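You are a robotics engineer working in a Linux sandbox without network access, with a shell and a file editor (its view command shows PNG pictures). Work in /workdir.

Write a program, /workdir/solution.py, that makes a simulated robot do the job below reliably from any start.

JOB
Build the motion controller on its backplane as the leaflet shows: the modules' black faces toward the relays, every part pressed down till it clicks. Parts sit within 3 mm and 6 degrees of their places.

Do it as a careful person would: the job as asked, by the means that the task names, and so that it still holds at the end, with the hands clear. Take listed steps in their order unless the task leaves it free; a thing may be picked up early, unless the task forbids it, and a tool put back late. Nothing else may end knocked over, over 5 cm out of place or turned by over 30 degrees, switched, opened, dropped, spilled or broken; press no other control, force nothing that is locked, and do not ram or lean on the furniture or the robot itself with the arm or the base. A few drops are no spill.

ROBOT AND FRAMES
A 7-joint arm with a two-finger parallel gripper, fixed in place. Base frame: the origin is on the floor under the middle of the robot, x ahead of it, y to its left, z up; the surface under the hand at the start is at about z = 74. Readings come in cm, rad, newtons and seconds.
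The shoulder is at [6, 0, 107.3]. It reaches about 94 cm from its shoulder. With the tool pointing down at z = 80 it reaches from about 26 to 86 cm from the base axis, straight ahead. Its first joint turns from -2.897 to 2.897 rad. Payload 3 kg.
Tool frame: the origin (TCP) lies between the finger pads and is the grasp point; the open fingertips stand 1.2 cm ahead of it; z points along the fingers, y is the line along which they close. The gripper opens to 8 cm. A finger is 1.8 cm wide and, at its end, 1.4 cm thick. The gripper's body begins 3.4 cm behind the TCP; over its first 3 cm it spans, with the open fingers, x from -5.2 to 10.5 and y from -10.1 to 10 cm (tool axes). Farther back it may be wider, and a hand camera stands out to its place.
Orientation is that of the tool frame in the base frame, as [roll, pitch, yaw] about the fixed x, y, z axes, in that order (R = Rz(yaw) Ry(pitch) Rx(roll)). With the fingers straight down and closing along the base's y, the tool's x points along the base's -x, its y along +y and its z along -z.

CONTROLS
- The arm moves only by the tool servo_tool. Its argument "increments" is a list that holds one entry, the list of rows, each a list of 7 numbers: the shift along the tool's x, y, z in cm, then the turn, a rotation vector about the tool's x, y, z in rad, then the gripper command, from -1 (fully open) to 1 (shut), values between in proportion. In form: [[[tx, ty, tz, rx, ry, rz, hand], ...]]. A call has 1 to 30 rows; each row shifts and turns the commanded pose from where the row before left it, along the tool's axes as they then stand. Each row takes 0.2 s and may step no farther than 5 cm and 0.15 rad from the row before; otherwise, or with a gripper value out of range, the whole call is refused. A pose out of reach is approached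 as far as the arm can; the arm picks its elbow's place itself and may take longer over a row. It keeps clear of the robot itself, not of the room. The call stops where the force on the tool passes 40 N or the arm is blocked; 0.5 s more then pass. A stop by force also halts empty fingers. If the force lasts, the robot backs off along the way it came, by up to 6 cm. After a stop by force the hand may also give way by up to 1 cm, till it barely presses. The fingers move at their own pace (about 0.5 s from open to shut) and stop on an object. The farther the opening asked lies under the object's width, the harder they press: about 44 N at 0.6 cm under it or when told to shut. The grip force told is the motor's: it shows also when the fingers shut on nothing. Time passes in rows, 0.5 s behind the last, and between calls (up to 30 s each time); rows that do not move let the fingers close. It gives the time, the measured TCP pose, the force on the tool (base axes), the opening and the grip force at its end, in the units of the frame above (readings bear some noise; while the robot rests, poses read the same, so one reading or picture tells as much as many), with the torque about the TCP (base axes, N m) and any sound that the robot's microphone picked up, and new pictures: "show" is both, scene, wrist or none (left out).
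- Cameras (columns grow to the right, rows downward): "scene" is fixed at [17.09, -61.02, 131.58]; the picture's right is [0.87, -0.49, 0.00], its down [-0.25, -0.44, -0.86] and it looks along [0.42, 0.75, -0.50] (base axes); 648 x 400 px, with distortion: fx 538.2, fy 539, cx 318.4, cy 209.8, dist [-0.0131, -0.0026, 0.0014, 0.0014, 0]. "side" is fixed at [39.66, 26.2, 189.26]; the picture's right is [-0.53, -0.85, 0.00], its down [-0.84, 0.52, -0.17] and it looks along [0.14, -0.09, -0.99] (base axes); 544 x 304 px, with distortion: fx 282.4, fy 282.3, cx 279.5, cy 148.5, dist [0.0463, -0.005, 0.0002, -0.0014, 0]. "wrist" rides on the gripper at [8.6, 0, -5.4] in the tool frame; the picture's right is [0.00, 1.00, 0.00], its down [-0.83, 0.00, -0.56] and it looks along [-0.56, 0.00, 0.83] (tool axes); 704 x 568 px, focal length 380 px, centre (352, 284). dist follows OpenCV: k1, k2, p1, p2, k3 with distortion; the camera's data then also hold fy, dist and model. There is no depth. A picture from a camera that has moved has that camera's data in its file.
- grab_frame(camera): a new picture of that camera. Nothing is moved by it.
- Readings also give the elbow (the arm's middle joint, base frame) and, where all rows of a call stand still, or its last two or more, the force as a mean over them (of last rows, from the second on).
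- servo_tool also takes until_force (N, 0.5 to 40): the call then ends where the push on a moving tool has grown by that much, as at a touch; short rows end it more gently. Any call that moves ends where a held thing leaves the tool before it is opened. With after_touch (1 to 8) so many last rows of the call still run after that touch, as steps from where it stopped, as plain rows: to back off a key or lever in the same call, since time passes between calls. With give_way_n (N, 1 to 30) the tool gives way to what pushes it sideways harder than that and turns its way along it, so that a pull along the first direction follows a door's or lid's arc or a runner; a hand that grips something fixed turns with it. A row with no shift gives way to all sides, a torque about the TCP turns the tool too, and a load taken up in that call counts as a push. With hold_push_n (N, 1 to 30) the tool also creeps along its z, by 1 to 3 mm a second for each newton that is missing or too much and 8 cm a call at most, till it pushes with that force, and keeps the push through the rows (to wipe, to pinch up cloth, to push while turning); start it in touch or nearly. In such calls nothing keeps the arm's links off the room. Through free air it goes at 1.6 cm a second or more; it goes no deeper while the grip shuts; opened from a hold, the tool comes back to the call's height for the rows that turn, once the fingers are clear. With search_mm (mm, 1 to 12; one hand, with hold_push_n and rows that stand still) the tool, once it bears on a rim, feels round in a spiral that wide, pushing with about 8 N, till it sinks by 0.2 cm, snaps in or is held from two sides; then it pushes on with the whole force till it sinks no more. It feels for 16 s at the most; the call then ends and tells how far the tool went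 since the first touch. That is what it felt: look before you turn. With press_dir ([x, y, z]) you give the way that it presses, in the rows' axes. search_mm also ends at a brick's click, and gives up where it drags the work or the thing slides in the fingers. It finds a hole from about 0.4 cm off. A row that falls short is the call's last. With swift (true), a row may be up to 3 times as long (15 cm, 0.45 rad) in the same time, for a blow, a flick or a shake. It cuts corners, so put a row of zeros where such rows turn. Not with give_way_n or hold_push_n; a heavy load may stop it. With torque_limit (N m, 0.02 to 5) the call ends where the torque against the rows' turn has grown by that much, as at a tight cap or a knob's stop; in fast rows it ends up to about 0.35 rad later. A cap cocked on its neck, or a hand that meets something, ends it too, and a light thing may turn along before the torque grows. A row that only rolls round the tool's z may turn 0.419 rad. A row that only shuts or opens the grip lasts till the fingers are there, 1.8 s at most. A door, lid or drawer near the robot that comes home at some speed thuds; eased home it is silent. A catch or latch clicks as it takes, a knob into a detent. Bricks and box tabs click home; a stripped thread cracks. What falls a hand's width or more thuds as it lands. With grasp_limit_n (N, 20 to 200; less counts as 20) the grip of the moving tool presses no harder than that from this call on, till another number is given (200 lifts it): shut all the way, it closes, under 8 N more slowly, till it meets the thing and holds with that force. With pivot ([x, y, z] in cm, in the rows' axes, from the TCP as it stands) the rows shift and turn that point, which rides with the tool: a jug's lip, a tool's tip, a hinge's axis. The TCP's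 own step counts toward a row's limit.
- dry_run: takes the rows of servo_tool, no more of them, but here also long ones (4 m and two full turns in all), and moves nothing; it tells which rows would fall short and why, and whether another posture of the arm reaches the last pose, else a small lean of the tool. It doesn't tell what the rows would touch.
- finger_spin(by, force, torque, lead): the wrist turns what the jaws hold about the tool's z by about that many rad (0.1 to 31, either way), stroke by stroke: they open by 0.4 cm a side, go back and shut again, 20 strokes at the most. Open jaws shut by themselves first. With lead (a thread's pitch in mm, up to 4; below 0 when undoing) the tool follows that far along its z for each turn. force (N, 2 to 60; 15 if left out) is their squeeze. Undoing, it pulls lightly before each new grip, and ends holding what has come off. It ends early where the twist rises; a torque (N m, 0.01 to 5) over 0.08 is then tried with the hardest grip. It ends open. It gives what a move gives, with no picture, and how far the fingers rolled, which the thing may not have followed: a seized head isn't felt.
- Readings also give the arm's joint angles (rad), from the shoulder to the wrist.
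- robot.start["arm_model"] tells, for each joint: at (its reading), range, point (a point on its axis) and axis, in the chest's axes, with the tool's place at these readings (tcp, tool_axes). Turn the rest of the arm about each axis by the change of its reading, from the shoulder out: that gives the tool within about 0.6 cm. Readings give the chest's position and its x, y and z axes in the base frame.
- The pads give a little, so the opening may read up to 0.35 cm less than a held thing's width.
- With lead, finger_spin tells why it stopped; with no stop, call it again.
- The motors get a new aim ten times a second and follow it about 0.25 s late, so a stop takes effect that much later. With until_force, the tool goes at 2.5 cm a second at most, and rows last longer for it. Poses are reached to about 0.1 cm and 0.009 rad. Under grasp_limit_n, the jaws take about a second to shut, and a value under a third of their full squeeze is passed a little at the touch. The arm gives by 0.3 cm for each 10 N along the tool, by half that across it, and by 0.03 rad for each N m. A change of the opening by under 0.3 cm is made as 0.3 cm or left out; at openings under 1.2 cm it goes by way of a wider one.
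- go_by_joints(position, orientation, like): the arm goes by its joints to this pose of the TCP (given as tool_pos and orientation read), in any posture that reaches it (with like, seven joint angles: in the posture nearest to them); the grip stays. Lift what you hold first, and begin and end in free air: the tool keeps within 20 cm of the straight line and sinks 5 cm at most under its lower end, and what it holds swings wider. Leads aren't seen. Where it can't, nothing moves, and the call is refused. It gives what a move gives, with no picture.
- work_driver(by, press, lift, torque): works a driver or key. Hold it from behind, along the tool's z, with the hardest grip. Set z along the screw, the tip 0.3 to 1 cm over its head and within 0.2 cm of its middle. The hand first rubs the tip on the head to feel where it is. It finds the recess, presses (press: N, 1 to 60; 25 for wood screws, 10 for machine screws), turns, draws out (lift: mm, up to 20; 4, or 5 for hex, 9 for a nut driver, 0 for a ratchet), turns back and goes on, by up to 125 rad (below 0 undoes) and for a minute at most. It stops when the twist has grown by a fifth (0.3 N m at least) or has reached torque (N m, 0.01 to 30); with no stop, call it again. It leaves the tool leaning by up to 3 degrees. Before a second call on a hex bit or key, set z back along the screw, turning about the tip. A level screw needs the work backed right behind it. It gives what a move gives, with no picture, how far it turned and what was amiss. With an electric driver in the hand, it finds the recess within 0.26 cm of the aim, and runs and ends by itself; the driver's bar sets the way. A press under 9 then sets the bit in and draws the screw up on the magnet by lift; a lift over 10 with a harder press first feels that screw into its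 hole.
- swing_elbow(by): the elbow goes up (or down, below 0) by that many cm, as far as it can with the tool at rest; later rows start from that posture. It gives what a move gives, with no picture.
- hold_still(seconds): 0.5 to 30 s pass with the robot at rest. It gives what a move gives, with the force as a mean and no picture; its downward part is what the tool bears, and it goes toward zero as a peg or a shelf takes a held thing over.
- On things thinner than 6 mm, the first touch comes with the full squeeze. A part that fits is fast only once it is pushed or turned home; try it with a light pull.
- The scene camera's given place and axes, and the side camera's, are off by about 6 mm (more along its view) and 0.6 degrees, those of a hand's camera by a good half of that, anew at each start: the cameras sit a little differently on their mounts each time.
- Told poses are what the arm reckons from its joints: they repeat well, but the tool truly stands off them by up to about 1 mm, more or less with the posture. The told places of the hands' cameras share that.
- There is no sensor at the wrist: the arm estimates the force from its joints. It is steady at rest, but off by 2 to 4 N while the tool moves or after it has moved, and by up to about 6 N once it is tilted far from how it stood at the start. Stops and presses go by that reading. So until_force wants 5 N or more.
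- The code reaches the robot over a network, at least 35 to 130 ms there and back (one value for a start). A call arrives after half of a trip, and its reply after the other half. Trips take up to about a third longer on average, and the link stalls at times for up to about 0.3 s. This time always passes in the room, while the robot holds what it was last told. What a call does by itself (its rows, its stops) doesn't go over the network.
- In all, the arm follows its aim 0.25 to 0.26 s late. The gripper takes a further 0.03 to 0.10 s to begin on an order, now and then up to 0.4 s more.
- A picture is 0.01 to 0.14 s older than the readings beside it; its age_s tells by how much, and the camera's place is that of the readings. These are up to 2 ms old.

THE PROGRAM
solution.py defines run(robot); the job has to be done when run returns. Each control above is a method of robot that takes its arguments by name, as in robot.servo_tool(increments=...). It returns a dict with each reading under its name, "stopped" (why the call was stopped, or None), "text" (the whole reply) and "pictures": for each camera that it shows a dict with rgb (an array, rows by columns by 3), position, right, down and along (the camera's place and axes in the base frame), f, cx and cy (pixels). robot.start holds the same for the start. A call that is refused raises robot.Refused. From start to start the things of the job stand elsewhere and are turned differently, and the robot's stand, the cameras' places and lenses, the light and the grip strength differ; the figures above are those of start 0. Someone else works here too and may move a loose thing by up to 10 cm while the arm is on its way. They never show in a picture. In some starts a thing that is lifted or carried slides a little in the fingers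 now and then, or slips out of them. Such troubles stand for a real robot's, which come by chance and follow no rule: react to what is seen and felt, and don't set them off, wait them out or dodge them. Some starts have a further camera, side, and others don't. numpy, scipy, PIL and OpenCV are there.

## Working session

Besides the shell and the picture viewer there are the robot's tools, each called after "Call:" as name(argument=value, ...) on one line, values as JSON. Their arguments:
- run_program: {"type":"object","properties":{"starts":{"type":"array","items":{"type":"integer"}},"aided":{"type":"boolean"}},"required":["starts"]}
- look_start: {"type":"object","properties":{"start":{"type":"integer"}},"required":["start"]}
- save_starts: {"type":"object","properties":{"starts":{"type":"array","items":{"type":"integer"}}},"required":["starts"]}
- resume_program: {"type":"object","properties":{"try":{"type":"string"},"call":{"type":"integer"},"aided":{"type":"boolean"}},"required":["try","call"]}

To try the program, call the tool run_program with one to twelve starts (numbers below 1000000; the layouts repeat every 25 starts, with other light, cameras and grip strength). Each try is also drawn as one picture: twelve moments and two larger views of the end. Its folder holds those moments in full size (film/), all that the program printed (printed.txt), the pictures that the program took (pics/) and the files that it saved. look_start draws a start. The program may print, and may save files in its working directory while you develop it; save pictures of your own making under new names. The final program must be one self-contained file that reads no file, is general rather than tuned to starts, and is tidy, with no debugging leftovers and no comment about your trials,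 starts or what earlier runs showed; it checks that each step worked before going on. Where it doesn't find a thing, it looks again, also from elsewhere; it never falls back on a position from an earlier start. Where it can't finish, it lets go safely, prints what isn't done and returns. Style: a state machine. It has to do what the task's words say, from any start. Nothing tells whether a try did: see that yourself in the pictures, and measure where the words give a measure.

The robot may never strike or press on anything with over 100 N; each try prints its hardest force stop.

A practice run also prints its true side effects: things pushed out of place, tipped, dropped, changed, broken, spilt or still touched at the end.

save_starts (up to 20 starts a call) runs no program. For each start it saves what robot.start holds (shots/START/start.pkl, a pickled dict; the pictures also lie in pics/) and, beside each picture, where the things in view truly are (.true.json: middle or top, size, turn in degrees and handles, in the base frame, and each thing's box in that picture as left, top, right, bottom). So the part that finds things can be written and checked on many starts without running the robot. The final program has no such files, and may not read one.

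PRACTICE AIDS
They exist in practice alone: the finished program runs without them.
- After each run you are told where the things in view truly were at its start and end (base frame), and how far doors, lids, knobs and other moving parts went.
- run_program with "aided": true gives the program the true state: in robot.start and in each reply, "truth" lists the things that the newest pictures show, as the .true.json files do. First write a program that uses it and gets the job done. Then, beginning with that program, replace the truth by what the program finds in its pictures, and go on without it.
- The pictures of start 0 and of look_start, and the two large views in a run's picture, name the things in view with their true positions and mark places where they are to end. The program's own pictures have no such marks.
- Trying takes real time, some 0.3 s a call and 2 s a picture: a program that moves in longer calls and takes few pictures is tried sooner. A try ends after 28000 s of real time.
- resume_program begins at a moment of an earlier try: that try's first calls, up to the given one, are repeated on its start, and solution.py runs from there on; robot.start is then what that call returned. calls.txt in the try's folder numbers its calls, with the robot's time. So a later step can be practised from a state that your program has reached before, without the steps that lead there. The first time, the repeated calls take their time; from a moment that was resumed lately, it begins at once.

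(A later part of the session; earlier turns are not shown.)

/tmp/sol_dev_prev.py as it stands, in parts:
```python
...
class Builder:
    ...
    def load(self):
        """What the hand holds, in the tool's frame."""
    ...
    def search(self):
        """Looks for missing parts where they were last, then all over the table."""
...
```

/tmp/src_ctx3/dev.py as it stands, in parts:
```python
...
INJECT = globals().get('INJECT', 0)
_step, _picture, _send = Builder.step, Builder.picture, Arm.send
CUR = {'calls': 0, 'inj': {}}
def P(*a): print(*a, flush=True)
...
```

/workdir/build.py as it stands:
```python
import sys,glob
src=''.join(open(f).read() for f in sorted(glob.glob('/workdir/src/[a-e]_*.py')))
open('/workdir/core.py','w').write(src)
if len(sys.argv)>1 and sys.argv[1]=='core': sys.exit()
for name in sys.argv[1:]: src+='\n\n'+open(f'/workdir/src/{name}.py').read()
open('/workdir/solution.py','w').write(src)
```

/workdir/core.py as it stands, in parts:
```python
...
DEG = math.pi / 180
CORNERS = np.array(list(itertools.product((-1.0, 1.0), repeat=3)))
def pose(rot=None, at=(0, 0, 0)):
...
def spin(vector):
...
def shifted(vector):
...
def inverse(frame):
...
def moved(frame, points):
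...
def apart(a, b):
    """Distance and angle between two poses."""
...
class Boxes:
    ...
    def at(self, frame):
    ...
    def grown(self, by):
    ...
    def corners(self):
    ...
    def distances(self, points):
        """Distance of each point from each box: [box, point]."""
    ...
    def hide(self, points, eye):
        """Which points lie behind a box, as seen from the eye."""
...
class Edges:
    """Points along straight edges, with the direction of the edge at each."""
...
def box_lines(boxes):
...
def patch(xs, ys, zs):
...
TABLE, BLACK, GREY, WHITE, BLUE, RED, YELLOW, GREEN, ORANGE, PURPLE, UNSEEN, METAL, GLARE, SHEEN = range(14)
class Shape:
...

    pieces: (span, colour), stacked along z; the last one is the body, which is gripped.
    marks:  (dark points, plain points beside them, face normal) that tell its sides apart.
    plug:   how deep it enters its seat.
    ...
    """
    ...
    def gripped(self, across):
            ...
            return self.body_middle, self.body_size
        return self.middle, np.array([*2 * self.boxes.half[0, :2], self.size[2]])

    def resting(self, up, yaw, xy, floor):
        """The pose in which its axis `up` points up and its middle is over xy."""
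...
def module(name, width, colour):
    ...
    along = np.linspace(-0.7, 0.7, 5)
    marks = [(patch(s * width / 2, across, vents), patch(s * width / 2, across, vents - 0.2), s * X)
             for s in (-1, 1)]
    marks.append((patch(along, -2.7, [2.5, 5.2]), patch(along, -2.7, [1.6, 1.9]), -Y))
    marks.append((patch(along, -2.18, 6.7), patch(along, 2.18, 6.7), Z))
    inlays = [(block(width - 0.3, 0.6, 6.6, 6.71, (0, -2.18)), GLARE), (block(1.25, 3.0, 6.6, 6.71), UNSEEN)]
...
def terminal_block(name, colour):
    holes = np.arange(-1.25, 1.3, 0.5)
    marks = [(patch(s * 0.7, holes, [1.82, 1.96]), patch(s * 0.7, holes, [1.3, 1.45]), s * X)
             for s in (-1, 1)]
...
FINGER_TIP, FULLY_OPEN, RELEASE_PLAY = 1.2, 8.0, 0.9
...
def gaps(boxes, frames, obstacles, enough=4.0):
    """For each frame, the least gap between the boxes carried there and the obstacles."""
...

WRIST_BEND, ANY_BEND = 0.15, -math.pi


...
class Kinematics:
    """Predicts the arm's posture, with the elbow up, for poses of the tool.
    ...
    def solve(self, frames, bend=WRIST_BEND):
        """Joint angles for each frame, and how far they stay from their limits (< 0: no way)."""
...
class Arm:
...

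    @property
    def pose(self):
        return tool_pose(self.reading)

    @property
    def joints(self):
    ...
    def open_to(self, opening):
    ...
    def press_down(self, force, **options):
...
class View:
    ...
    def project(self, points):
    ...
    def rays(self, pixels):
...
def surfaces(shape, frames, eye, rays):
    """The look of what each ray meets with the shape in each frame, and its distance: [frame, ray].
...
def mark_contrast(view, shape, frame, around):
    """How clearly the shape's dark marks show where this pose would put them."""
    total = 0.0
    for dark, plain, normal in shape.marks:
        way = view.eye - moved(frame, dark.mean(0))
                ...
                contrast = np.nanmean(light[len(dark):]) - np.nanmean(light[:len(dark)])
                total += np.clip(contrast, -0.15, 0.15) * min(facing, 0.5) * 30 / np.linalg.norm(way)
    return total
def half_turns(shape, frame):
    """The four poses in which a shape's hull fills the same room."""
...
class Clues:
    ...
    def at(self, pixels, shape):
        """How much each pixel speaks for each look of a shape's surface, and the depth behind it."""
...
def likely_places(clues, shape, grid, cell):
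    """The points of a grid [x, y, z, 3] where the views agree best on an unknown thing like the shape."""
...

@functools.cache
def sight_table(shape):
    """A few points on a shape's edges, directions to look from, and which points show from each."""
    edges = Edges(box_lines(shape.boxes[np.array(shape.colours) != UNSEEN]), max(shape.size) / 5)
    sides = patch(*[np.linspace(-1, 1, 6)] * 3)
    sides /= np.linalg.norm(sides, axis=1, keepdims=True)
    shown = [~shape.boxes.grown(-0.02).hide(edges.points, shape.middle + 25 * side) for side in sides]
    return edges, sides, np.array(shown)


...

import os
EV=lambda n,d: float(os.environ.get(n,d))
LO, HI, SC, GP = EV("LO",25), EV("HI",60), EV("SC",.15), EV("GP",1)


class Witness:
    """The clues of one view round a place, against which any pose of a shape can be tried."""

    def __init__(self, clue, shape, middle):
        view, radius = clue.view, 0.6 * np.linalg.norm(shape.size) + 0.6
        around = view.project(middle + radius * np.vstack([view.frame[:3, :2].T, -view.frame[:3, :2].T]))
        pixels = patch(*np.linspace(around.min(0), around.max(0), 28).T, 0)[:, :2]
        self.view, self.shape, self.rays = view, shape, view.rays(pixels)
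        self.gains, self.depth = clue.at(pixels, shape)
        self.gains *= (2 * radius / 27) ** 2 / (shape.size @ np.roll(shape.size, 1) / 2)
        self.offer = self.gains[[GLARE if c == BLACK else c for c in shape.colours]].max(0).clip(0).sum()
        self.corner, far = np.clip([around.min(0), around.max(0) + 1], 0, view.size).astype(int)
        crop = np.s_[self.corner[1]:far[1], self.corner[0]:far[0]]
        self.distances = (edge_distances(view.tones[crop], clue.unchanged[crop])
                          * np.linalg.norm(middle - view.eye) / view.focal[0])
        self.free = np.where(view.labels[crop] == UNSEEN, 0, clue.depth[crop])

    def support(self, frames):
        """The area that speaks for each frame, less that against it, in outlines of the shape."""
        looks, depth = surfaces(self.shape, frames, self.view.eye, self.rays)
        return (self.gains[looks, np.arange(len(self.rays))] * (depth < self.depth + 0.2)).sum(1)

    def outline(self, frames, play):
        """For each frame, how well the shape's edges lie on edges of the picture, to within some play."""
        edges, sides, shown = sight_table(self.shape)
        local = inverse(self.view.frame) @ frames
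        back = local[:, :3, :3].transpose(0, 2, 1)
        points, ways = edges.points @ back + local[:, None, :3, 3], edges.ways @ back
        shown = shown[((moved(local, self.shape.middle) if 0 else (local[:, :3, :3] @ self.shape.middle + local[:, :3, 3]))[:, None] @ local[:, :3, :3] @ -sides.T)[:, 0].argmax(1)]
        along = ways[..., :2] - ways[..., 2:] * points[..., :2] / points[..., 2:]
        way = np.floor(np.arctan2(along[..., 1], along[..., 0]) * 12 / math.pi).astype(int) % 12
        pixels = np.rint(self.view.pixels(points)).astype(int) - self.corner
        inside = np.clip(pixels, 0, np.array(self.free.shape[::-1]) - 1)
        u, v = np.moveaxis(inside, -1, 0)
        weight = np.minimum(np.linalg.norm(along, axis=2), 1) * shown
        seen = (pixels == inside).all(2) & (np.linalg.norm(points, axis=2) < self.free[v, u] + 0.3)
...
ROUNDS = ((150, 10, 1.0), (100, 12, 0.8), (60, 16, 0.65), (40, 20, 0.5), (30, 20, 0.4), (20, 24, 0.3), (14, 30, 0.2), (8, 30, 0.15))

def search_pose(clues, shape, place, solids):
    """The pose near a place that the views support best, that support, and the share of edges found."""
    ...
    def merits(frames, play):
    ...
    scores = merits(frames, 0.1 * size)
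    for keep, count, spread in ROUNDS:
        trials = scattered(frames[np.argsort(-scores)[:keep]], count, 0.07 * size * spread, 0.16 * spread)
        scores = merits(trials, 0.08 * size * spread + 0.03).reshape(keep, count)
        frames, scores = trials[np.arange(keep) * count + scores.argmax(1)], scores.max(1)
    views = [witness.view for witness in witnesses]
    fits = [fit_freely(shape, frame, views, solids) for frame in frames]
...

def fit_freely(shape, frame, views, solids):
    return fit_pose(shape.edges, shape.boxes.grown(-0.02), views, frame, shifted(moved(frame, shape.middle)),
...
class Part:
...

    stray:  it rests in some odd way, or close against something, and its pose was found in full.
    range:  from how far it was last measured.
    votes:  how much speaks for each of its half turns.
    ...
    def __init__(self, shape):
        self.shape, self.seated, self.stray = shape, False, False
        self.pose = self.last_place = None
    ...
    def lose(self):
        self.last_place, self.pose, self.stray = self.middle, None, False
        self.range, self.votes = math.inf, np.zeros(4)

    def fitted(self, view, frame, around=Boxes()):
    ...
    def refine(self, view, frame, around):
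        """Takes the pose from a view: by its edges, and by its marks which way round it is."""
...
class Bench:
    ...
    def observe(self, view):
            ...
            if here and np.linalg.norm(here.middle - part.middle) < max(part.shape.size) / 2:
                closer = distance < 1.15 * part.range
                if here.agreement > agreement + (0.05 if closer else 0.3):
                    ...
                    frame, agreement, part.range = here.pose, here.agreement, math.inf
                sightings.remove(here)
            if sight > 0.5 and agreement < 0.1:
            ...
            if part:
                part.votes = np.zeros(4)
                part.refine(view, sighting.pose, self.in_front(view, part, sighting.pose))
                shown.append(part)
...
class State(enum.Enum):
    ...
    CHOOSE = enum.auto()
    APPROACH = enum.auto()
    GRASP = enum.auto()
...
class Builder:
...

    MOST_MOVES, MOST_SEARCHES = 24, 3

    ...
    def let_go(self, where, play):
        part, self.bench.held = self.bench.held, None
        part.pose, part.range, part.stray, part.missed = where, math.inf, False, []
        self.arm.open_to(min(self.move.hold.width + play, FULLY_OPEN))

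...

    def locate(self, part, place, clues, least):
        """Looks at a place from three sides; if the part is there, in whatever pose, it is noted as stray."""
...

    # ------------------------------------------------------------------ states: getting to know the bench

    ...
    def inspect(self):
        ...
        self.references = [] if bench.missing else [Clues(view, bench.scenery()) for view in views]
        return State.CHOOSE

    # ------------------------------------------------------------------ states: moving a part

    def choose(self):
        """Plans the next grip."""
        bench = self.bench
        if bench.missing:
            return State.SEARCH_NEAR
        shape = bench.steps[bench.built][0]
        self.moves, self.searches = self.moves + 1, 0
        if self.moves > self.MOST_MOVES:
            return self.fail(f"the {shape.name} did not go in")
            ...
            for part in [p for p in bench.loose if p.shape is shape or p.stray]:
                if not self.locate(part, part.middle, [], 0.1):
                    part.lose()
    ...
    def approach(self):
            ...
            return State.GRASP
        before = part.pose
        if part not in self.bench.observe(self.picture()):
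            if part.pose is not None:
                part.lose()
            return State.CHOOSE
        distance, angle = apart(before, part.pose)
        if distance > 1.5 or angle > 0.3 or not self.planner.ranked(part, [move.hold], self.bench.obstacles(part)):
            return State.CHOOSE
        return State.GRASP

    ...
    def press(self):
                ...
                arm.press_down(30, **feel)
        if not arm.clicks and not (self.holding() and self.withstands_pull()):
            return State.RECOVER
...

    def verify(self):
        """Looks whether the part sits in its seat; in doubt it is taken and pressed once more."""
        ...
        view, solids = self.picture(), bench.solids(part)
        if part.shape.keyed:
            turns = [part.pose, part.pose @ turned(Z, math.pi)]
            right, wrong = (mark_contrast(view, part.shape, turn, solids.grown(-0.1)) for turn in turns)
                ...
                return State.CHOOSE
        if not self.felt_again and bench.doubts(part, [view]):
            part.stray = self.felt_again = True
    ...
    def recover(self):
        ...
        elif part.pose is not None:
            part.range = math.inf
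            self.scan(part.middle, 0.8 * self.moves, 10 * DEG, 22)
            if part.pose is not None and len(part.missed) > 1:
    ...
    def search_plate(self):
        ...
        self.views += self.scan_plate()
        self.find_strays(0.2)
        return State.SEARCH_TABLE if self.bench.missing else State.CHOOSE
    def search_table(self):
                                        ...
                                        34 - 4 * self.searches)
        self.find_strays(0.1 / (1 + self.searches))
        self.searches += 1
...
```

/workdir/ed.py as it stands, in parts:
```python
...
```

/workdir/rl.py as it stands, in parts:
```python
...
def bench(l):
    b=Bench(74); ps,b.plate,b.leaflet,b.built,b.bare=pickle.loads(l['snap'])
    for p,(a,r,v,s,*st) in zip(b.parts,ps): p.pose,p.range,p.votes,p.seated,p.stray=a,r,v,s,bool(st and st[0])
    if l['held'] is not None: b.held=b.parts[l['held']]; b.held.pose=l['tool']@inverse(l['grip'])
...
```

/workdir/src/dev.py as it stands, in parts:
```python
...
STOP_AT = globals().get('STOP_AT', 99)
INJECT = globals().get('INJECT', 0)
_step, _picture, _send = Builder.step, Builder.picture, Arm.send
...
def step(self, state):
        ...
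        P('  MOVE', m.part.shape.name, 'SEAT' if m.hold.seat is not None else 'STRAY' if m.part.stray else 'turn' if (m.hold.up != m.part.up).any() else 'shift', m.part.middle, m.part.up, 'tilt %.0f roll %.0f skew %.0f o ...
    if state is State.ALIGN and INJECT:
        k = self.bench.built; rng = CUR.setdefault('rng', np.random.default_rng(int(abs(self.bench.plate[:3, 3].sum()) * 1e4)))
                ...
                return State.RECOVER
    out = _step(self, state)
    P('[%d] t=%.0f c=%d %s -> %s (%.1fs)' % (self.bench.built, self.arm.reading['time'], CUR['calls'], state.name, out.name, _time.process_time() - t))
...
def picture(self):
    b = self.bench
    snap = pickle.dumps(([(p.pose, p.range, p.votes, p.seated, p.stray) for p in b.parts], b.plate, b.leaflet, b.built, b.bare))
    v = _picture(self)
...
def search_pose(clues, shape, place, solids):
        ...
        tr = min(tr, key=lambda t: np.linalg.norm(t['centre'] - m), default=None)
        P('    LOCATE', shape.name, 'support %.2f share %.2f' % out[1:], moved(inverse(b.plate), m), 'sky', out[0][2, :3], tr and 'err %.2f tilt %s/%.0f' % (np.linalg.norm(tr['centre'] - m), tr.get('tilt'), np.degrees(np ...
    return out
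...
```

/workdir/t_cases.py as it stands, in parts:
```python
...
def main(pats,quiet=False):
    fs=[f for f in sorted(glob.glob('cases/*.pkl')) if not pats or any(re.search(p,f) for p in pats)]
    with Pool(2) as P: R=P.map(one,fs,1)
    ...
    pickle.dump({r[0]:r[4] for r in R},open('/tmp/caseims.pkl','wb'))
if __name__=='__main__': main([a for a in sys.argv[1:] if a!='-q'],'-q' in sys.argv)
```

```bash
cd /workdir && cat > /tmp/e.py <<'E'
from ed import *
sub(C,'''    for keep, count, spread in ROUNDS:
        trials''','''    for keep, count, spread in ROUNDS:
        if spread < 0.6:
            frames = np.vstack([frames, *(frames[i] @ look_alikes(shape) for i in np.argsort(-scores)[:2])])
            scores = merits(frames, 0.08 * size * spread + 0.03)
        trials''')
sub(C,'def search_pose(','''@functools.cache
def look_alikes(shape):
    """The quarter and half turns of a shape that leave one corner of its body in place."""
    half = shape.body_size / 2
    return np.array([pose(rot, shape.body_middle + corner * (half - np.abs(rot) @ half)) @ shifted(-shape.body_middle)
                     for rot in Rotation.create_group("O").as_matrix() for corner in CORNERS])


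def search_pose(''')
E
./py /tmp/e.py && python3 build.py core && export OMP_NUM_THREADS=1 OPENBLAS_NUM_THREADS=1; H='30_0[2-9] 30_1[0-3] 39_0[0145] 39_1[39] 41_0[146] 43_0[127]'; for e in "LO=25 HI=60"  "LO=40 HI=100 WE=3"; do echo $e; env $e ./py t_cases.py -q $H ; done
```

```text
LO=25 HI=60
BAD 01530_02 processor sup 0.45 sh 0.65 sky [ 1.   -0.03 -0.02] 2.7s err 1.17 85 h2.52
BAD 01530_03 processor sup 0.51 sh 0.54 sky [0.96 0.01 0.27] 2.8s err 0.78 66 h1.36
BAD 01530_04 processor sup 0.34 sh 0.62 sky [ 0.03 -0.01  1.  ] 2.6s err 0.70 6 h0.60
BAD 01530_05 processor sup 0.44 sh 0.64 sky [-0.99 -0.12 -0.01] 2.7s err 0.19 82 h2.43
BAD 01530_07 processor sup 0.56 sh 0.54 sky [-0.99 -0.11  0.03] 2.8s err 0.17 81 h2.38
BAD 01530_08 processor sup 0.40 sh 0.56 sky [-0.99 -0.06  0.09] 2.8s err 0.23 71 h2.49
BAD 01530_10 processor sup 0.44 sh 0.58 sky [-0.98  0.01  0.2 ] 2.8s err 0.56 65 h2.12
BAD 01530_12 processor sup 0.46 sh 0.59 sky [ 0.99  0.08 -0.07] 2.9s err 0.39 80 h2.56
BAD 01530_13 processor sup 0.50 sh 0.60 sky [-1.   -0.    0.02] 2.8s err 0.34 75 h3.27
good 15 of 24
good sup [0.76 0.78 0.98] share [0.8  0.83 0.86]
LO=40 HI=100 WE=3
BAD 01530_04 processor sup 0.60 sh 0.58 sky [ 0.01 -0.02  1.  ] 2.6s err 0.89 7 h0.65
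BAD 01530_05 processor sup 0.51 sh 0.63 sky [-0.99 -0.11 -0.01] 2.5s err 0.25 82 h2.49
BAD 01530_07 processor sup 0.63 sh 0.63 sky [-0.99 -0.13  0.05] 2.4s err 0.18 79 h2.07
BAD 01530_10 processor sup 0.63 sh 0.58 sky [-0.99 -0.01 -0.14] 2.4s err 0.24 84 h2.44
BAD 01530_12 processor sup 0.50 sh 0.57 sky [1.   0.05 0.01] 2.4s err 0.49 76 h3.11
BAD 01530_13 processor sup 0.44 sh 0.59 sky [-0.99  0.01  0.1 ] 2.4s err 0.71 70 h2.67
good 18 of 24
good sup [0.85 0.99 1.17] share [0.8  0.81 0.86]
```

```bash
cd /workdir && cat > /tmp/e.py <<'E'
from ed import *
cut(C,'@functools.cache\ndef sight_table','def fit_freely','''import os
EV=lambda n,d: float(os.environ.get(n,d))
LO, HI, SC, GP, CH, WE, K0, DA = EV("LO",30), EV("HI",80), EV("SC",.15), EV("GP",1), EV("CH",.3), EV("WE",3), int(EV("K0",600)), EV("DA",.05)
FAN = 12


@functools.cache
def sight_table(shape):
    """Directions to look from, and for each the edges of a shape that show: points, their ways and weights."""
    edges = Edges(box_lines(shape.boxes[np.array(shape.colours) != UNSEEN]), max(shape.size) / 5)
    sides = patch(*[np.linspace(-1, 1, 6)] * 3)
    sides /= np.linalg.norm(sides, axis=1, keepdims=True)
    shown = np.array([~shape.boxes.grown(-0.02).hide(edges.points, shape.middle + 25 * side) for side in sides])
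    order = np.argsort(~shown, axis=1)[:, :shown.sum(1).max()]
    weights = np.take_along_axis(shown * np.sqrt(1 - (sides @ edges.ways.T) ** 2), order, 1)
    return sides, edges.points[order], edges.ways[order], weights / weights.sum(1, keepdims=True)


def edge_map(tones, ignored):
    """For each of a fan of directions and each pixel, the nearest pixel of an edge that runs that way."""
    slopes = np.array([cv2.Sobel(tones, cv2.CV_32F, *order, scale=500) for order in ((1, 0), (0, 1))])
    across, down = np.take_along_axis(slopes, (slopes ** 2).sum(0).argmax(2)[None, ..., None], 3)[..., 0]
    edges = (cv2.Canny(across.astype(np.int16), down.astype(np.int16), LO, HI, L2gradient=True) > 0) & ~ignored
    angle = np.arctan2(across, -down)
    return np.array([ndimage.distance_transform_edt(~edges | (np.abs(np.sin(angle - way)) > 0.3), None, False, True).T
                     for way in (np.arange(FAN) + 0.5) * math.pi / FAN])[..., ::-1]


class Witness:
    """The clues of one view round a place, against which any pose of a shape can be tried."""

    def __init__(self, clue, shape, middle):
        view, radius = clue.view, 0.6 * np.linalg.norm(shape.size) + 0.6
        around = view.project(middle + radius * np.vstack([view.frame[:3, :2].T, -view.frame[:3, :2].T]))
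        pixels = patch(*np.linspace(around.min(0), around.max(0), 28).T, 0)[:, :2]
        self.view, self.shape, self.rays = view, shape, view.rays(pixels)
        self.gains, self.depth = clue.at(pixels, shape)
        self.gains *= (2 * radius / 27) ** 2 / (shape.size @ np.roll(shape.size, 1) / 2)
        self.offer = self.gains[[GLARE if c == BLACK else c for c in shape.colours]].max(0).clip(0).sum()
        self.corner, far = np.clip([around.min(0), around.max(0) + 1], 0, view.size).astype(int)
        crop = np.s_[self.corner[1]:far[1], self.corner[0]:far[0]]
        self.edges = edge_map(view.tones[crop], clue.unchanged[crop])
        self.free = np.where(view.labels[crop] == UNSEEN, 0, clue.depth[crop]).T

    def support(self, frames):
        """The area that speaks for each frame, less that against it, in outlines of the shape."""
        looks, depth = surfaces(self.shape, frames, self.view.eye, self.rays)
        return (self.gains[looks, np.arange(len(self.rays))] * (depth < self.depth + 0.2)).sum(1)

    def matches(self, frames, play):
        """For the shape's edge points in each frame: their weights, how well each meets an edge of the picture,
        by how far it misses that edge, and how the miss changes as the shape shifts and turns."""
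        view, (sides, *table) = self.view, sight_table(self.shape)
        local = inverse(view.frame) @ frames
        back, middle = local[:, :3, :3].transpose(0, 2, 1), (local[:, :3] @ [*self.shape.middle, 1])[:, None]
        points, ways, weights = (column[(back @ middle[:, 0, :, None])[..., 0].dot(sides.T).argmin(1)] for column in table)
        arms = (points - self.shape.middle) @ back
        points = middle + arms
        normals = np.cross(points, ways @ back)
        normals /= np.linalg.norm(normals, axis=2, keepdims=True) + 1e-9
        way = np.floor(np.arctan2(normals[..., 0], -normals[..., 1]) * FAN / math.pi).astype(int) % FAN
        pixels = view.pixels(points) - self.corner
        inside = np.clip(np.rint(pixels), 0, np.array(self.free.shape) - 1).astype(int)
        u, v = np.moveaxis(inside, -1, 0)
        seen = (np.abs(pixels - inside) < 1).all(2) & (np.linalg.norm(points, axis=2) < self.free[u, v] + 0.3)
        off = (self.edges[way, u, v] - pixels) * points[..., 2:] / view.focal
        slopes = np.concatenate([normals @ view.frame[:3, :3].T, np.cross(arms, normals) @ view.frame[:3, :3].T], 2)
        return weights * seen, 1 / (1 + (off ** 2).sum(2) / play ** 2), (off * normals[..., :2]).sum(2), slopes


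def changed(shape, frames, changes):
    """The frames, each shifted and turned about the shape's middle."""
    frames = frames @ shifted(shape.middle)
    frames[:, :3, :3] = Rotation.from_rotvec(changes[:, 3:]).as_matrix() @ frames[:, :3, :3]
    frames[:, :3, 3] += changes[:, :3]
    return frames @ shifted(-shape.middle)


def drawn_to_edges(witnesses, frames, plays):
    """The frames, each moved step by step till the shape's edges lie on the nearest edges in the pictures."""
    shape = witnesses[0].shape
    damping = DA * np.diag([1.0] * 3 + [max(shape.size) ** 2 / 6] * 3)
    for play in plays:
        weights, match, misses, slopes = (np.hstack(c) for c in zip(*[w.matches(frames, play) for w in witnesses]))
        weighted = (slopes * (weights * match)[..., None]).transpose(0, 2, 1)
        frames = changed(shape, frames, np.linalg.solve(weighted @ slopes + damping, weighted @ misses[..., None])[..., 0])
    return frames


@functools.cache
def look_alikes(shape):
    """The quarter and half turns of a shape that leave one corner of its body in place."""
    half = shape.body_size / 2
    return np.array([pose(rot, shape.body_middle + corner * (half - np.abs(rot) @ half)) @ shifted(-shape.body_middle)
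                     for rot in Rotation.create_group("O").as_matrix() for corner in CORNERS])


def search_pose(clues, shape, place, solids):
    """The pose near a place that the views support best, that support, and the share of edges found."""
    witnesses = [Witness(clue, shape, place) for clue in clues if clue.view.inside(clue.view.project(place))]
    witnesses = sorted(witnesses, key=lambda w: -min(w.offer, 0.6) / np.linalg.norm(w.view.eye - place))[:5]
    if len(witnesses) < 2:
        return None, 0.0, 0.0
    solids = solids[solids.distances(place[None])[:, 0] < max(shape.size) + 2]
    chance, size = np.random.default_rng(int(EV("SEED",0))), max(shape.size)

    def merits(frames, play):
        matches = [witness.matches(frames, play) for witness in witnesses]
        return (np.mean([witness.support(frames) for witness in witnesses], 0)
                + WE * np.mean([(weights * (match - CH)).sum(1) for weights, match, *_ in matches], 0)
                + 0.4 * np.minimum(gaps(shape.boxes[-1], frames, solids, 1.0) + play, 0)
                - 0.2 * np.maximum(gaps(shape.hull, frames, solids, 2.0) - 0.1 - play, 0))

    def best(frames, count, play):
        return frames[np.argsort(-merits(frames, play))[:count]]

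    def scattered(frames, count, shift, turn):
        changes = chance.normal(0, [shift * size] * 3 + [turn] * 3, (len(frames) * count, 6))
        return changed(shape, np.repeat(frames, count, 0), changes)

    flat = np.array([pose(shape.resting(up, yaw, (0, 0), 0)[:3, :3], place) @ shifted(-shape.middle)
                     for up in (X, Y, Z, -Z) for yaw in np.arange(0, 360, 10) * DEG])
    frames = best(np.vstack([scattered(flat, 14, SC, 0.08), scattered(flat, 10, SC, 1.0)]), K0, 0.1 * size)
    frames = best(drawn_to_edges(witnesses, frames, size * np.array([0.1, 0.08, 0.06, 0.04, 0.03])), 40, 0.1)
    for count, shift in ((10, 0.08), (6, 0.05), (4, 0.03)):
        trials = np.vstack([scattered(frames, count, shift, 1.5 * shift), best(frames[0] @ look_alikes(shape), 60, 0.1 * size)])
        frames = best(np.vstack([frames, drawn_to_edges(witnesses, trials, size * np.array([0.08, 0.06, 0.04, 0.03, 0.02]))]), 30, 0.08)
    views = [witness.view for witness in witnesses]
    frame, share = fit_freely(shape, frames[0], views, solids)
    turns = half_turns(shape, frame)
    marks = [sum(mark_contrast(view, shape, turn, solids.grown(-0.1)) for view in views) for turn in turns]
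    return turns[np.argmax(marks) if shape.keyed else 0], merits(frame[None], 0.08)[0], share


''')
E
./py /tmp/e.py && python3 build.py core && export OMP_NUM_THREADS=1 OPENBLAS_NUM_THREADS=1; H='30_0[2-9] 30_1[0-3] 39_0[0145] 39_1[39] 41_0[146] 43_0[127]'; for e in "LO=30 HI=80"  ; do echo $e; env $e ./py t_cases.py  $H ; done
```

```text
LO=30 HI=80
ok  01530_02 processor sup 1.07 sh 0.89 sky [0.   0.11 0.99] 1.9s err 0.09 0 h0.06
ok  01530_03 processor sup 1.15 sh 0.88 sky [0.   0.15 0.99] 1.9s err 0.04 1 h0.05
ok  01530_04 processor sup 1.00 sh 0.90 sky [0.   0.15 0.99] 1.8s err 0.06 0 h0.06
ok  01530_05 processor sup 0.89 sh 0.82 sky [-0.    0.15  0.99] 1.8s err 0.07 1 h0.03
ok  01530_06 processor sup 1.07 sh 0.89 sky [-0.    0.14  0.99] 1.8s err 0.08 0 h0.09
ok  01530_07 processor sup 1.00 sh 0.88 sky [-0.01  0.15  0.99] 1.8s err 0.08 1 h0.04
ok  01530_08 processor sup 1.06 sh 0.86 sky [-0.    0.25  0.97] 1.9s err 0.05 0 h0.04
ok  01530_09 processor sup 1.02 sh 0.85 sky [0.   0.24 0.97] 1.9s err 0.05 0 h0.03
ok  01530_10 processor sup 1.09 sh 0.91 sky [0.   0.24 0.97] 1.9s err 0.07 0 h0.01
ok  01530_11 processor sup 1.05 sh 0.84 sky [-0.    0.24  0.97] 2.0s err 0.07 0 h0.01
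ok  01530_12 processor sup 1.17 sh 0.89 sky [-0.01  0.24  0.97] 1.8s err 0.07 0 h0.04
ok  01530_13 processor sup 1.07 sh 0.84 sky [-0.    0.24  0.97] 1.8s err 0.08 0 h0.03
ok  01539_00 processor sup 1.11 sh 0.89 sky [-0. -0.  1.] 1.8s err 0.05 0 h0.02
ok  01539_01 processor sup 1.22 sh 0.91 sky [ 0. -0.  1.] 1.7s err 0.08 0 h0.00
ok  01539_04 processor sup 1.33 sh 0.92 sky [ 0. -0.  1.] 1.8s err 0.08 0 h0.03
ok  01539_05 processor sup 1.13 sh 0.85 sky [ 0. -0.  1.] 1.7s err 0.11 0 h0.01
ok  01539_13 relay sup 1.46 sh 0.84 sky [ 0.67  0.74 -0.01] 1.5s err 0.11 1 h0.00
ok  01539_19 relay sup 1.14 sh 0.84 sky [-0.66 -0.75 -0.01] 1.5s err 0.09 1 h0.01
ok  01541_01 processor sup 1.35 sh 0.85 sky [-0.  0. -1.] 1.6s err 0.08 0 h0.01
ok  01541_04 output mo sup 1.95 sh 0.87 sky [ 0.66  0.75 -0.02] 1.8s err 0.11 1 h0.02
ok  01541_06 memory bl sup 1.24 sh 0.80 sky [-0.03  1.   -0.06] 2.3s err 0.15 2 h0.04
ok  01543_01 processor sup 1.52 sh 0.97 sky [0.12 0.22 0.97] 1.6s err 0.09 0 h0.01
ok  01543_02 processor sup 1.56 sh 0.94 sky [0.12 0.22 0.97] 1.7s err 0.10 0 h0.01
ok  01543_07 memory bl sup 1.37 sh 0.79 sky [-0.8   0.6  -0.02] 2.3s err 0.08 1 h0.06
good 24 of 24
good sup [0.89 1.01 1.13] share [0.79 0.83 0.88]
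```

```bash
cd /workdir && export OMP_NUM_THREADS=1 OPENBLAS_NUM_THREADS=1; ./py t_cases.py -q; SEED=1 ./py t_cases.py -q | grep -v '^---'
```

```text
--- 01543_05 input mod sup -0.28 sh 0.38 sky [0.13 0.08 0.99] 1.6s
--- 01543_06 input mod sup -0.34 sh 0.36 sky [-0.08 -0.99 -0.08] 1.6s
--- 01543_09 memory bl sup -0.61 sh 0.17 sky [-0.06 -0.97 -0.25] 2.5s
--- 01543_12 memory bl sup -0.26 sh 0.44 sky [0.21 0.13 0.97] 2.4s
--- 01543_15 memory bl sup -0.21 sh 0.17 sky [0.61 0.65 0.45] 2.4s
--- 01543_18 memory bl sup -0.32 sh 0.35 sky [0.87 0.12 0.47] 1.8s
--- 01543_21 memory bl sup -0.26 sh 0.48 sky [ 0.09  0.17 -0.98] 2.3s
good 70 of 70
good sup [0.89 1.07 1.4 ] share [0.79 0.82 0.86]
good 70 of 70
good sup [0.89 1.07 1.41] share [0.8  0.81 0.86]
```

```bash
cd /workdir && cat > /tmp/e.py <<'E'
from ed import *
# ---- tidy search
cut(C,'import os\nEV=','FAN = 12','')
sub(C,'LO, HI, L2gradient','30, 80, L2gradient')
sub(C,'damping = DA *','damping = 0.05 *')
cut(C,'def search_pose(','def fit_freely','''def search_pose(clues, shape, place, solids):
    """The pose near a place that the views support best, its merit, and the share of its edges that was found."""
    witnesses = [Witness(clue, shape, place) for clue in clues if clue.view.inside(clue.view.project(place))]
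    witnesses = sorted(witnesses, key=lambda w: -min(w.offer, 0.6) / np.linalg.norm(w.view.eye - place))[:5]
    if len(witnesses) < 2:
        return None, 0.0, 0.0
    chance, size = np.random.default_rng(0), max(shape.size)
    solids = solids[solids.distances(place[None])[:, 0] < size + 2]

    def merits(frames, play):
        matches = [witness.matches(frames, play) for witness in witnesses]
        return (np.mean([witness.support(frames) for witness in witnesses], 0)
                + 3 * np.mean([(weights * (match - 0.3)).sum(1) for weights, match, *_ in matches], 0)
                + 0.4 * np.minimum(gaps(shape.boxes[-1], frames, solids, 1.0) + play, 0)
                - 0.2 * np.maximum(gaps(shape.hull, frames, solids, 2.0) - 0.1 - play, 0))

    def best(frames, count, play):
        return frames[np.argsort(-merits(frames, play))[:count]]

    def scattered(frames, count, shift, turn):
        changes = chance.normal(0, [shift * size] * 3 + [turn] * 3, (len(frames) * count, 6))
        return changed(shape, np.repeat(frames, count, 0), changes)

    flat = np.array([pose(shape.resting(up, yaw, place, 0)[:3, :3], place) @ shifted(-shape.middle)
                     for up in (X, Y, Z, -Z) for yaw in np.arange(0, 360, 10) * DEG])
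    frames = best(np.vstack([scattered(flat, 14, 0.15, 0.08), scattered(flat, 10, 0.15, 1.0)]), 600, 0.1 * size)
    frames = best(drawn_to_edges(witnesses, frames, 0.1 * size), 40, 0.1)
    for count, shift in ((10, 0.08), (6, 0.05), (4, 0.03)):
        trials = [scattered(frames, count, shift, 1.5 * shift), best(frames[0] @ look_alikes(shape), 60, 0.1 * size)]
        frames = best(np.vstack([frames, drawn_to_edges(witnesses, np.vstack(trials), 0.08 * size)]), 30, 0.08)
    views = [witness.view for witness in witnesses]
    frame, share = fit_freely(shape, frames[0], views, solids)
    return right_way_round(shape, frame, views, solids, 0.0), merits(frame[None], 0.08)[0], share


def right_way_round(shape, frame, views, solids, trust):
    """The half turn of a keyed shape's pose that its marks speak for; the given one has a head start."""
    turns = half_turns(shape, frame)
    marks = [sum(mark_contrast(view, shape, turn, solids.grown(-0.1)) for view in views) for turn in turns]
    return turns[np.argmax(np.add(marks, [trust, 0, 0, 0])) if shape.keyed else 0]


''')
sub(C,'def drawn_to_edges(witnesses, frames, plays):','def drawn_to_edges(witnesses, frames, reach):')
sub(C,'    for play in plays:\n','    for play in reach * 0.72 ** np.arange(5):\n')
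# ---- marks
sub(C,'''    """How clearly the shape's dark marks show where this pose would put them."""''','''    """How clearly the shape's dark marks show where this pose would put them; missing ones count against it."""''')
sub(C,'for dark, plain, normal in shape.marks:','for dark, plain, normal, least in shape.marks:')
sub(C,'np.clip(contrast, -0.15, 0.15)','np.clip(contrast - least, -0.2, 0.2)')
sub(A,'marks:  (dark points, plain points beside them, face normal) that tell its sides apart.','marks:  (dark points, plain points beside them, face normal, least contrast) that tell its sides apart.')
sub(A,'vents - 0.2), s * X)','vents - 0.2), s * X, 0.0)')
sub(A,'[1.6, 1.9]), -Y))','[1.6, 1.9]), -Y, 0.1))')
sub(A,'patch(along, 2.18, 6.7), Z))','patch(along, 2.18, 6.7), Z, 0.15))')
sub(A,'[1.3, 1.45]), s * X)','[1.3, 1.45]), s * X, 0.0)')
# ---- end to end grips
sub(A,'''        return self.middle, np.array([*2 * self.boxes.half[0, :2], self.size[2]])''','''        foot = self.corners[self.corners[:, 0, 2] < 0.01].reshape(-1, 3)
        return self.middle, np.array([*np.ptp(foot, axis=0)[:2], self.size[2]])''')
# ---- Part
sub(D,'''    stray:  it rests in some odd way, or close against something, and its pose was found in full.
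''','''    sure:   how it rests was seen from several sides, or the hand has put it so.
    stray:  it rests in some odd way, or close against something.
''')
sub(D,'self.shape, self.seated, self.stray = shape, False, False','self.shape, self.seated, self.sure, self.stray = shape, False, False, False')
sub(D,'''        self.last_place, self.pose, self.stray = self.middle, None, False
        self.range, self.votes = math.inf, np.zeros(4)
''','''        self.last_place, self.pose, self.sure, self.stray = self.middle, None, False, False
        self.range, self.votes = math.inf, np.zeros(4)

    def put_at(self, frame, stray=False):
        self.pose, self.sure, self.stray = frame, True, stray
        self.range, self.votes = math.inf, np.array([0.25, 0, 0, 0])

    def settle(self, floor):
        """Lays the pose flat on the table, if that is how it rests."""
        level = pose(spin(np.cross(self.pose[:3, :3] @ self.up, Z)) @ self.pose[:3, :3], self.middle)
        level[2, 3] = floor + np.abs(self.up) @ self.shape.size / 2
        if abs(level[2, 3] - self.middle[2]) < 0.2 and apart(level, self.pose)[1] < 0.12:
            self.put_at(level @ shifted(-self.shape.middle))

    def rests_like(self, sighting):
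        return sighting.shape is self.shape and any(apart(turn, self.pose)[1] < 0.5
                                                    for turn in half_turns(self.shape, sighting.pose))
''')
cut(D,'''                closer = distance < 1.15 * part.range''','''                sightings.remove(here)''','''                alike = part.rests_like(here)
                open_to_change = distance < 1.15 * part.range and (alike or not part.sure)
                if here.agreement > agreement + (0.05 if open_to_change else 0.3):
                    if not alike:
                        part.lose()
                        continue
                    frame, agreement, part.range = here.pose, here.agreement, math.inf
''')
sub(D,'''                part.votes = np.zeros(4)
                part.refine(view, sighting''','''                part.votes, part.sure = np.zeros(4), False
                part.refine(view, sighting''')
# ---- machine
sub(E,'    APPROACH = enum.auto()','    EXAMINE = enum.auto()\n    APPROACH = enum.auto()')
sub(E,'''        part.pose, part.range, part.stray, part.missed = where, math.inf, False, []
''','''        part.put_at(where)
        part.missed = []
''')
cut(E,'    def locate(self','    # ------------------------------------------------------------------ states: getting','''    def locate(self, part, place, clues):
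        """Looks at a place from three sides; if the part is there, in whatever pose, it is noted as stray."""
        side = 0.7 * (self.searches + len(part.missed))
        views = [view for turn in (-1.6, 0.4, 2.4)
                 for view in self.look_at(place, side + turn, 0.0, 14 + max(part.shape.size))]
        frame, merit, share = search_pose(clues + self.clues(views, part), part.shape, place, self.bench.solids(part))
        found = merit > 0.6 - 0.15 * self.searches and share > 0.65 - 0.07 * self.searches
        if found:
            part.put_at(frame, stray=True)
        return found

    def find_strays(self, least):
        """Looks closer wherever the views of this search show something that may be a missing part."""
        for part in self.bench.missing:
            clues = self.clues(self.views, part)
            for votes, place in likely_places(clues, part.shape, self.bench.grid(0.6), 0.6)[:2 + self.searches]:
                if votes > least and self.locate(part, place, clues):
                    break

''')
sub(E,'if not self.locate(part, part.middle, [], 0.1):','if not self.locate(part, part.middle, []):')
sub(E,'''            return State.CHOOSE
        return State.APPROACH

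''','''            return State.CHOOSE
        return State.APPROACH if self.move.part.sure else State.EXAMINE

    def examine(self):
        """Finds out just how a part rests; one that keeps being missed is left as a stray."""
        part = self.move.part
        if self.locate(part, part.middle, []) and len(part.missed) < 3:
            part.settle(self.bench.floor)
        part.sure = True
        return State.CHOOSE

''')
sub(E,'''            if part.pose is not None:
                part.lose()
            return State.CHOOSE
''','''            if part.pose is not None:
                part.lose()
            part.missed.append(planned)
            return State.CHOOSE
''')
sub(E,"        before = part.pose\n","        before, planned = part.pose, move.grip_pose\n")
sub(E,"        if distance > 1.5 or angle > 0.3 or not self.planner.ranked(part, [move.hold], self.bench.obstacles(part)):\n            return State.CHOOSE\n        return State.GRASP",
"        fits = part.sure and distance < 1.5 and angle < 0.3\n        return State.GRASP if fits and self.planner.ranked(part, [move.hold], self.bench.obstacles(part)) else State.CHOOSE")
cut(E,'''        if not arm.clicks and not (self.holding()''','    def verify','''        self.ease_off()
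        if not arm.clicks and not (self.holding() and self.withstands_pull()):
            return State.RECOVER
        self.let_go(self.move.target, RELEASE_PLAY)
        return State.VERIFY

    def ease_off(self):
        """Takes the push off the arm, which gives like a spring."""
        if self.arm.push > 8:
            self.rise(ARM_GIVE * (self.arm.push - 4))

    def withstands_pull(self):
        """Pulls lightly; a part that stays is pressed down again."""
        arm, start, rest = self.arm, self.arm.pose[2, 3], min(self.arm.push, 0.0)
        for _ in range(12):
            self.rise(0.1)
            if arm.pose[2, 3] > start + 0.4 or not self.holding():
                return False
            if arm.push < rest - 6:
                break
        arm.press_down(25)
        self.ease_off()
        return True

''')
cut(E,'''        if part.shape.keyed:
            turns''','''        if not self.felt_again''','''        seen = right_way_round(part.shape, part.pose, [view], solids, 0.1)
        if apart(seen, part.pose)[1] > 1:
            part.put_at(seen, stray=True)
            return State.CHOOSE
''')
cut(E,'''            part.range = math.inf
            self.scan(part.middle, 0.8''','''        return State.CHOOSE

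    # ------------------------------------------------------------------ states: finding''','''            part.range, part.sure = math.inf, False
            self.scan(part.middle, 0.8 * self.moves, 10 * DEG, 22)
''')
sub(E,'self.find_strays(0.2)','self.find_strays(1.0)')
sub(E,'self.find_strays(0.1 / (1 + self.searches))','self.find_strays(0.0)')
sub(E,'MOST_MOVES, MOST_SEARCHES = 24, 3','MOST_MOVES, MOST_SEARCHES = 40, 3')
sub(B,'WRIST_BEND, ANY_BEND = 0.15, -math.pi','WRIST_BEND, ANY_BEND = 0.15, -math.pi\nARM_GIVE = 0.03  # cm for each newton')
sub(B,'''    @property
    def opening(self):
        """The opening that the fingers are told to have."""
        return (1 - self.grip) * FULLY_OPEN / 2
''','''    @property
    def push(self):
        """The force with which the tool bears down."""
        return self.reading["wrist_force"][2]
''')
# ---- dev
sub(V,"p.seated, p.stray) for p","p.seated, p.stray, p.sure) for p")
cut(V,"    if state is State.ALIGN and INJECT:","    out = _step(self, state)","""    if state in (State.ALIGN, State.SET_DOWN) and (INJECT or DROP):
        k = self.bench.built, state; rng = CUR.setdefault('rng', np.random.default_rng(int(abs(self.bench.plate[:3, 3].sum()) * 1e4)))
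        if k not in CUR['inj']:
            CUR['inj'][k] = 1; m = self.move
            if rng.random() < (INJECT if state is State.ALIGN else DROP):
                goal = m.target @ m.hold.tool; h = m.part.shape.plug + rng.uniform(1, 5)
                if state is State.ALIGN: goal = shifted([*rng.normal(0, 1.3, 2), h]) @ goal @ pose(spin(rng.normal(0, .1, 3)))
                else: h += rng.uniform(2, 7); goal = raised(goal if rng.random() < .6 else pose(self.arm.pose[:3, :3], goal[:3, 3]), h) @ pose(spin(rng.normal(0, .2, 3)))
                if self.carry(goal):
                    self.arm.open_to(min(m.hold.width + 2.4, 8)); P('  INJECT', state.name, m.part.shape.name, 'h %.1f' % h)
                return State.RECOVER
""")
sub(V,"INJECT = globals().get('INJECT', 0)","INJECT, DROP = globals().get('INJECT', 0), globals().get('DROP', 0)")
sub(V,"'support %.2f share %.2f'","CUR['state'], 'merit %.2f share %.2f'")
sub('/workdir/rl.py',"p.pose,p.range,p.votes,p.seated,p.stray=a,r,v,s,bool(st and st[0])","p.pose,p.range,p.votes,p.seated,p.stray,p.sure=a,r,v,s,bool(st and st[0]),bool(st[1:] and st[1])")
E
./py /tmp/e.py && python3 build.py core && grep -n "\.opening" src/*.py | grep -v "move\.\|self.part" ; export OMP_NUM_THREADS=1 OPENBLAS_NUM_THREADS=1; ./py t_cases.py -q | grep -v '^---'; cat build.py; grep -h -B0 "snap" runs/015_start4[02]/printed.txt | sed 's/.*F \[\([^]]*\)\].*/\1/' | awk -F, '{printf "%s ", $3}'
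```

```text
src/dev.py:15:        P('  MOVE', m.part.shape.name, 'SEAT' if m.hold.seat is not None else 'STRAY' if m.part.stray else 'turn' if (m.hold.up != m.part.up).any() else 'shift', m.part.middle, m.part.up, 'tilt %.0f roll %.0f skew %.0f open %.1f merit %.2f' % (np.degrees(np.arcsin(g[2, 0])), np.degrees(np.arcsin(g[2, 1])), np.degrees(np.linalg.norm(m.hold.skew)), m.opening, m.hold.merit), '->', m.target[:3, 3])
good 70 of 70
good sup [0.89 1.07 1.41] share [0.79 0.81 0.86]
import sys,glob
src=''.join(open(f).read() for f in sorted(glob.glob('/workdir/src/[a-e]_*.py')))
open('/workdir/core.py','w').write(src)
if len(sys.argv)>1 and sys.argv[1]=='core': sys.exit()
for name in sys.argv[1:]: src+='\n\n'+open(f'/workdir/src/{name}.py').read()
open('/workdir/solution.py','w').write(src)
 1.7   0.9   1.9   1.6   0.3   1.4   2.8   0.2   1.7   2.7   1.6   0.3   1.7   3.5   2.8   1.1   2.8   -0.3   1.0   3.0   4.1   3.3   0.5   -0.3   1.2   1.8   3.2   2.2   0.0   4.9   1.2   1.1   3.9   1.1 
```

```bash
cd /workdir && cat > t_holds.py <<'E'
"""does a grip exist for each located case?"""
from t_cases import *
def two(f):
    c,b,part,CL=loadcase(f); sh=part.shape
    fr,m,s=search_pose(CL,sh,c['place'],b.solids(part)); part.put_at(fr,True)
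    S=pickle.load(open('shots/%d/start.pkl'%(int(c['name'].split('start')[1].split('_')[0])%25),'rb'))
    pl=Planner(None,Kinematics(S),b); t=time.time(); mv=pl.retrieve(part)
    txt='NONE'
    if mv:
        g=mv.grip_pose; txt='%s across %s tilt %.0f roll %.0f skew %.0f open %.1f merit %.2f up %s'%('SEAT' if mv.hold.seat is not None else '',mv.hold.tool[:3,1].round(1),np.degrees(np.arcsin(g[2,0])),np.degrees(np.arcsin(g[2,1])),np.degrees(np.linalg.norm(mv.hold.skew)),mv.opening,mv.hold.merit,mv.hold.up)
    return '%s %s %s %s %s %.1fs'%(c['name'][:3]+c['name'][9:],sh.name[:8],moved(inverse(b.plate),part.middle).round(1),fr[2,:3].round(1),txt,time.time()-t)
if __name__=='__main__':
    fs=[];seen=set()
    for f in sorted(glob.glob('cases/*.pkl')):
        if sys.argv[1:] and not any(re.search(p,f) for p in sys.argv[1:]): continue
        c=pickle.load(open(f,'rb'))
        if c['truth'] and c['truth']['centre'][2]>75.6 and tuple(c['truth']['centre']) not in seen: seen.add(tuple(c['truth']['centre'])); fs.append(f)
    with Pool(2) as P: print('\n'.join(P.map(two,fs,1)))
E
export OMP_NUM_THREADS=1 OPENBLAS_NUM_THREADS=1; ./py t_holds.py | sed 's/  */ /g'
```

```text
01530_00 processo [-19.8 -28.3 2.1] [ 1. -0. 0.] across [0. 0. 1.] tilt 45 roll 1 skew 0 open 8.0 merit 1.10 up [1. 0. 0.] 0.2s
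01530_01 supply m [-10.5 -2.9 4.2] [-0. 1. 0.3] across [1. 0. 0.] tilt -15 roll -0 skew 0 open 6.2 merit 1.25 up [0. 1. 0.] 0.4s
01530_02 processo [-4.7 3.2 4.5] [0. 0.1 1. ] SEAT across [0. 1. 0.] tilt 0 roll 0 skew 0 open 7.8 merit 1.75 up [0. 0. 1.] 0.0s
01530_03 processo [-4.7 2.8 4.7] [0. 0.1 1. ] across [0. 1. 0.] tilt 30 roll 9 skew 0 open 7.8 merit 1.13 up [0. 0. 1.] 0.7s
01530_08 processo [-4.7 2.6 4.7] [-0. 0.2 1. ] across [0. 1. 0.] tilt 29 roll 14 skew 0 open 7.8 merit 1.13 up [0. 0. 1.] 0.8s
01539_00 processo [-2.6 3.6 5.6] [-0. -0. 1.] across [0. 1. 0.] tilt 15 roll -0 skew 0 open 7.8 merit 1.18 up [0. 0. 1.] 0.4s
01539_06 relay [-10.1 -5.2 3.5] [ 0. -0. 1.] across [1. 0. 0.] tilt 0 roll 1 skew 0 open 4.6 merit 1.30 up [0. 0. 1.] 1.1s
01539_07 relay [ 6.8 -1.6 2.1] [ 0.6 0.8 -0. ] across [-0. -0. -1.] tilt 0 roll 0 skew 0 open 5.1 merit 0.60 up [0. 1. 0.] 6.8s
01539_08 relay [ 6.9 -1.6 2. ] [ 0.6 0.8 -0. ] across [-0. -0. -1.] tilt 0 roll 1 skew 0 open 5.1 merit 0.57 up [0. 1. 0.] 6.9s
01539_10 relay [ 7. -1.5 2. ] [ 0.7 0.7 -0. ] NONE 6.5s
01539_15 relay [ 7. -1.5 2. ] [ 0.7 0.7 -0. ] NONE 6.9s
01539_16 relay [ 6.7 -1.4 2. ] [ 0.7 0.8 -0. ] NONE 7.7s
01540_00 output m [3.9 5. 5.5] [0. 0. 1.] across [0. 1. 0.] tilt 0 roll 0 skew 0 open 7.8 merit 1.23 up [0. 0. 1.] 0.6s
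01540_01 memory b [-4. 2.4 8.8] [0. 0. 1.] across [1. 0. 0.] tilt 0 roll 1 skew 0 open 2.4 merit 1.30 up [0. 0. 1.] 1.1s
01540_02 memory b [-3.9 2. 8.9] [0. 0. 1.] across [1. 0. 0.] tilt -0 roll 0 skew 0 open 2.4 merit 1.30 up [0. 0. 1.] 1.0s
01540_03 white te [-1.8 3.2 8.1] [-1. -0. -0.] across [0. 1. 0.] tilt -0 roll -0 skew 0 open 4.4 merit 0.87 up [-1. -0. -0.] 1.1s
01541_00 supply m [-5.6 3.4 4.1] [-1. 0. 0.] across [-0. -0. -1.] tilt -0 roll -0 skew 0 open 8.0 merit 1.30 up [-1. -0. -0.] 0.4s
01541_01 processo [3.7 3.2 5.4] [-0. 0. -1.] across [1. 0. 0.] tilt -0 roll -0 skew 0 open 6.8 merit 1.23 up [-0. -0. -1.] 0.7s
01541_02 input mo [ 5.2 -1.2 3.3] [1. 0. 0.] across [-0. -1. -0.] tilt -0 roll -0 skew 0 open 6.4 merit 1.20 up [1. 0. 0.] 0.5s
01541_03 output m [ 2.1 -3. 3.7] [ 0.7 0.7 -0. ] across [0. 0. 1.] tilt -30 roll -1 skew 0 open 8.0 merit 1.14 up [1. 0. 0.] 2.0s
01541_05 safety m [11.2 6.1 3.4] [-1. 0. -0.] across [0. 1. 0.] tilt 0 roll 1 skew 0 open 6.4 merit 1.22 up [-1. -0. -0.] 0.6s
01542_00 output m [3.5 2.4 5.6] [-0. 0. 1.] across [-0. -1. -0.] tilt 0 roll -0 skew 0 open 7.8 merit 1.15 up [0. 0. 1.] 0.5s
01542_01 memory b [-0. 1.5 8.2] [-1. -0. -0.] across [-0. -1. -0.] tilt 0 roll 2 skew 0 open 2.9 merit 0.88 up [-1. -0. -0.] 1.1s
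01542_02 white te [-7.1 -8.5 2. ] [-0.2 1. -0.1] across [0. 0. 1.] tilt 15 roll -5 skew 0 open 3.7 merit 0.58 up [0. 1. 0.] 2.3s
01542_03 red term [4.6 2.8 8.2] [-1. -0. 0.] across [0. 1. 0.] tilt -0 roll -0 skew 0 open 4.4 merit 0.90 up [-1. -0. -0.] 1.5s
01542_04 relay [-5.4 -2. 2.6] [-0. 0.8 0.6] across [-1. -0. -0.] tilt -0 roll 0 skew 0 open 3.2 merit 0.95 up [0. 1. 0.] 3.6s
01543_00 supply m [-8.7 2.9 5.5] [0.1 0. 1. ] across [1. 0. 0.] tilt 0 roll 6 skew 0 open 6.2 merit 1.23 up [0. 0. 1.] 0.5s
01543_01 processo [-4.9 3.9 5.4] [0.1 0.2 1. ] across [-0. -1. -0.] tilt 0 roll -13 skew 0 open 7.8 merit 1.23 up [0. 0. 1.] 0.8s
01543_04 processo [-5.1 3.4 5.4] [0.2 0.2 1. ] across [-0. -1. -0.] tilt 0 roll -12 skew 0 open 7.8 merit 1.23 up [0. 0. 1.] 1.0s
01543_07 memory b [-2.2 4.4 8.1] [-0.8 0.6 -0. ] across [-0. -0. -1.] tilt 0 roll 1 skew 0 open 3.8 merit 0.79 up [-1. -0. -0.] 3.1s
```

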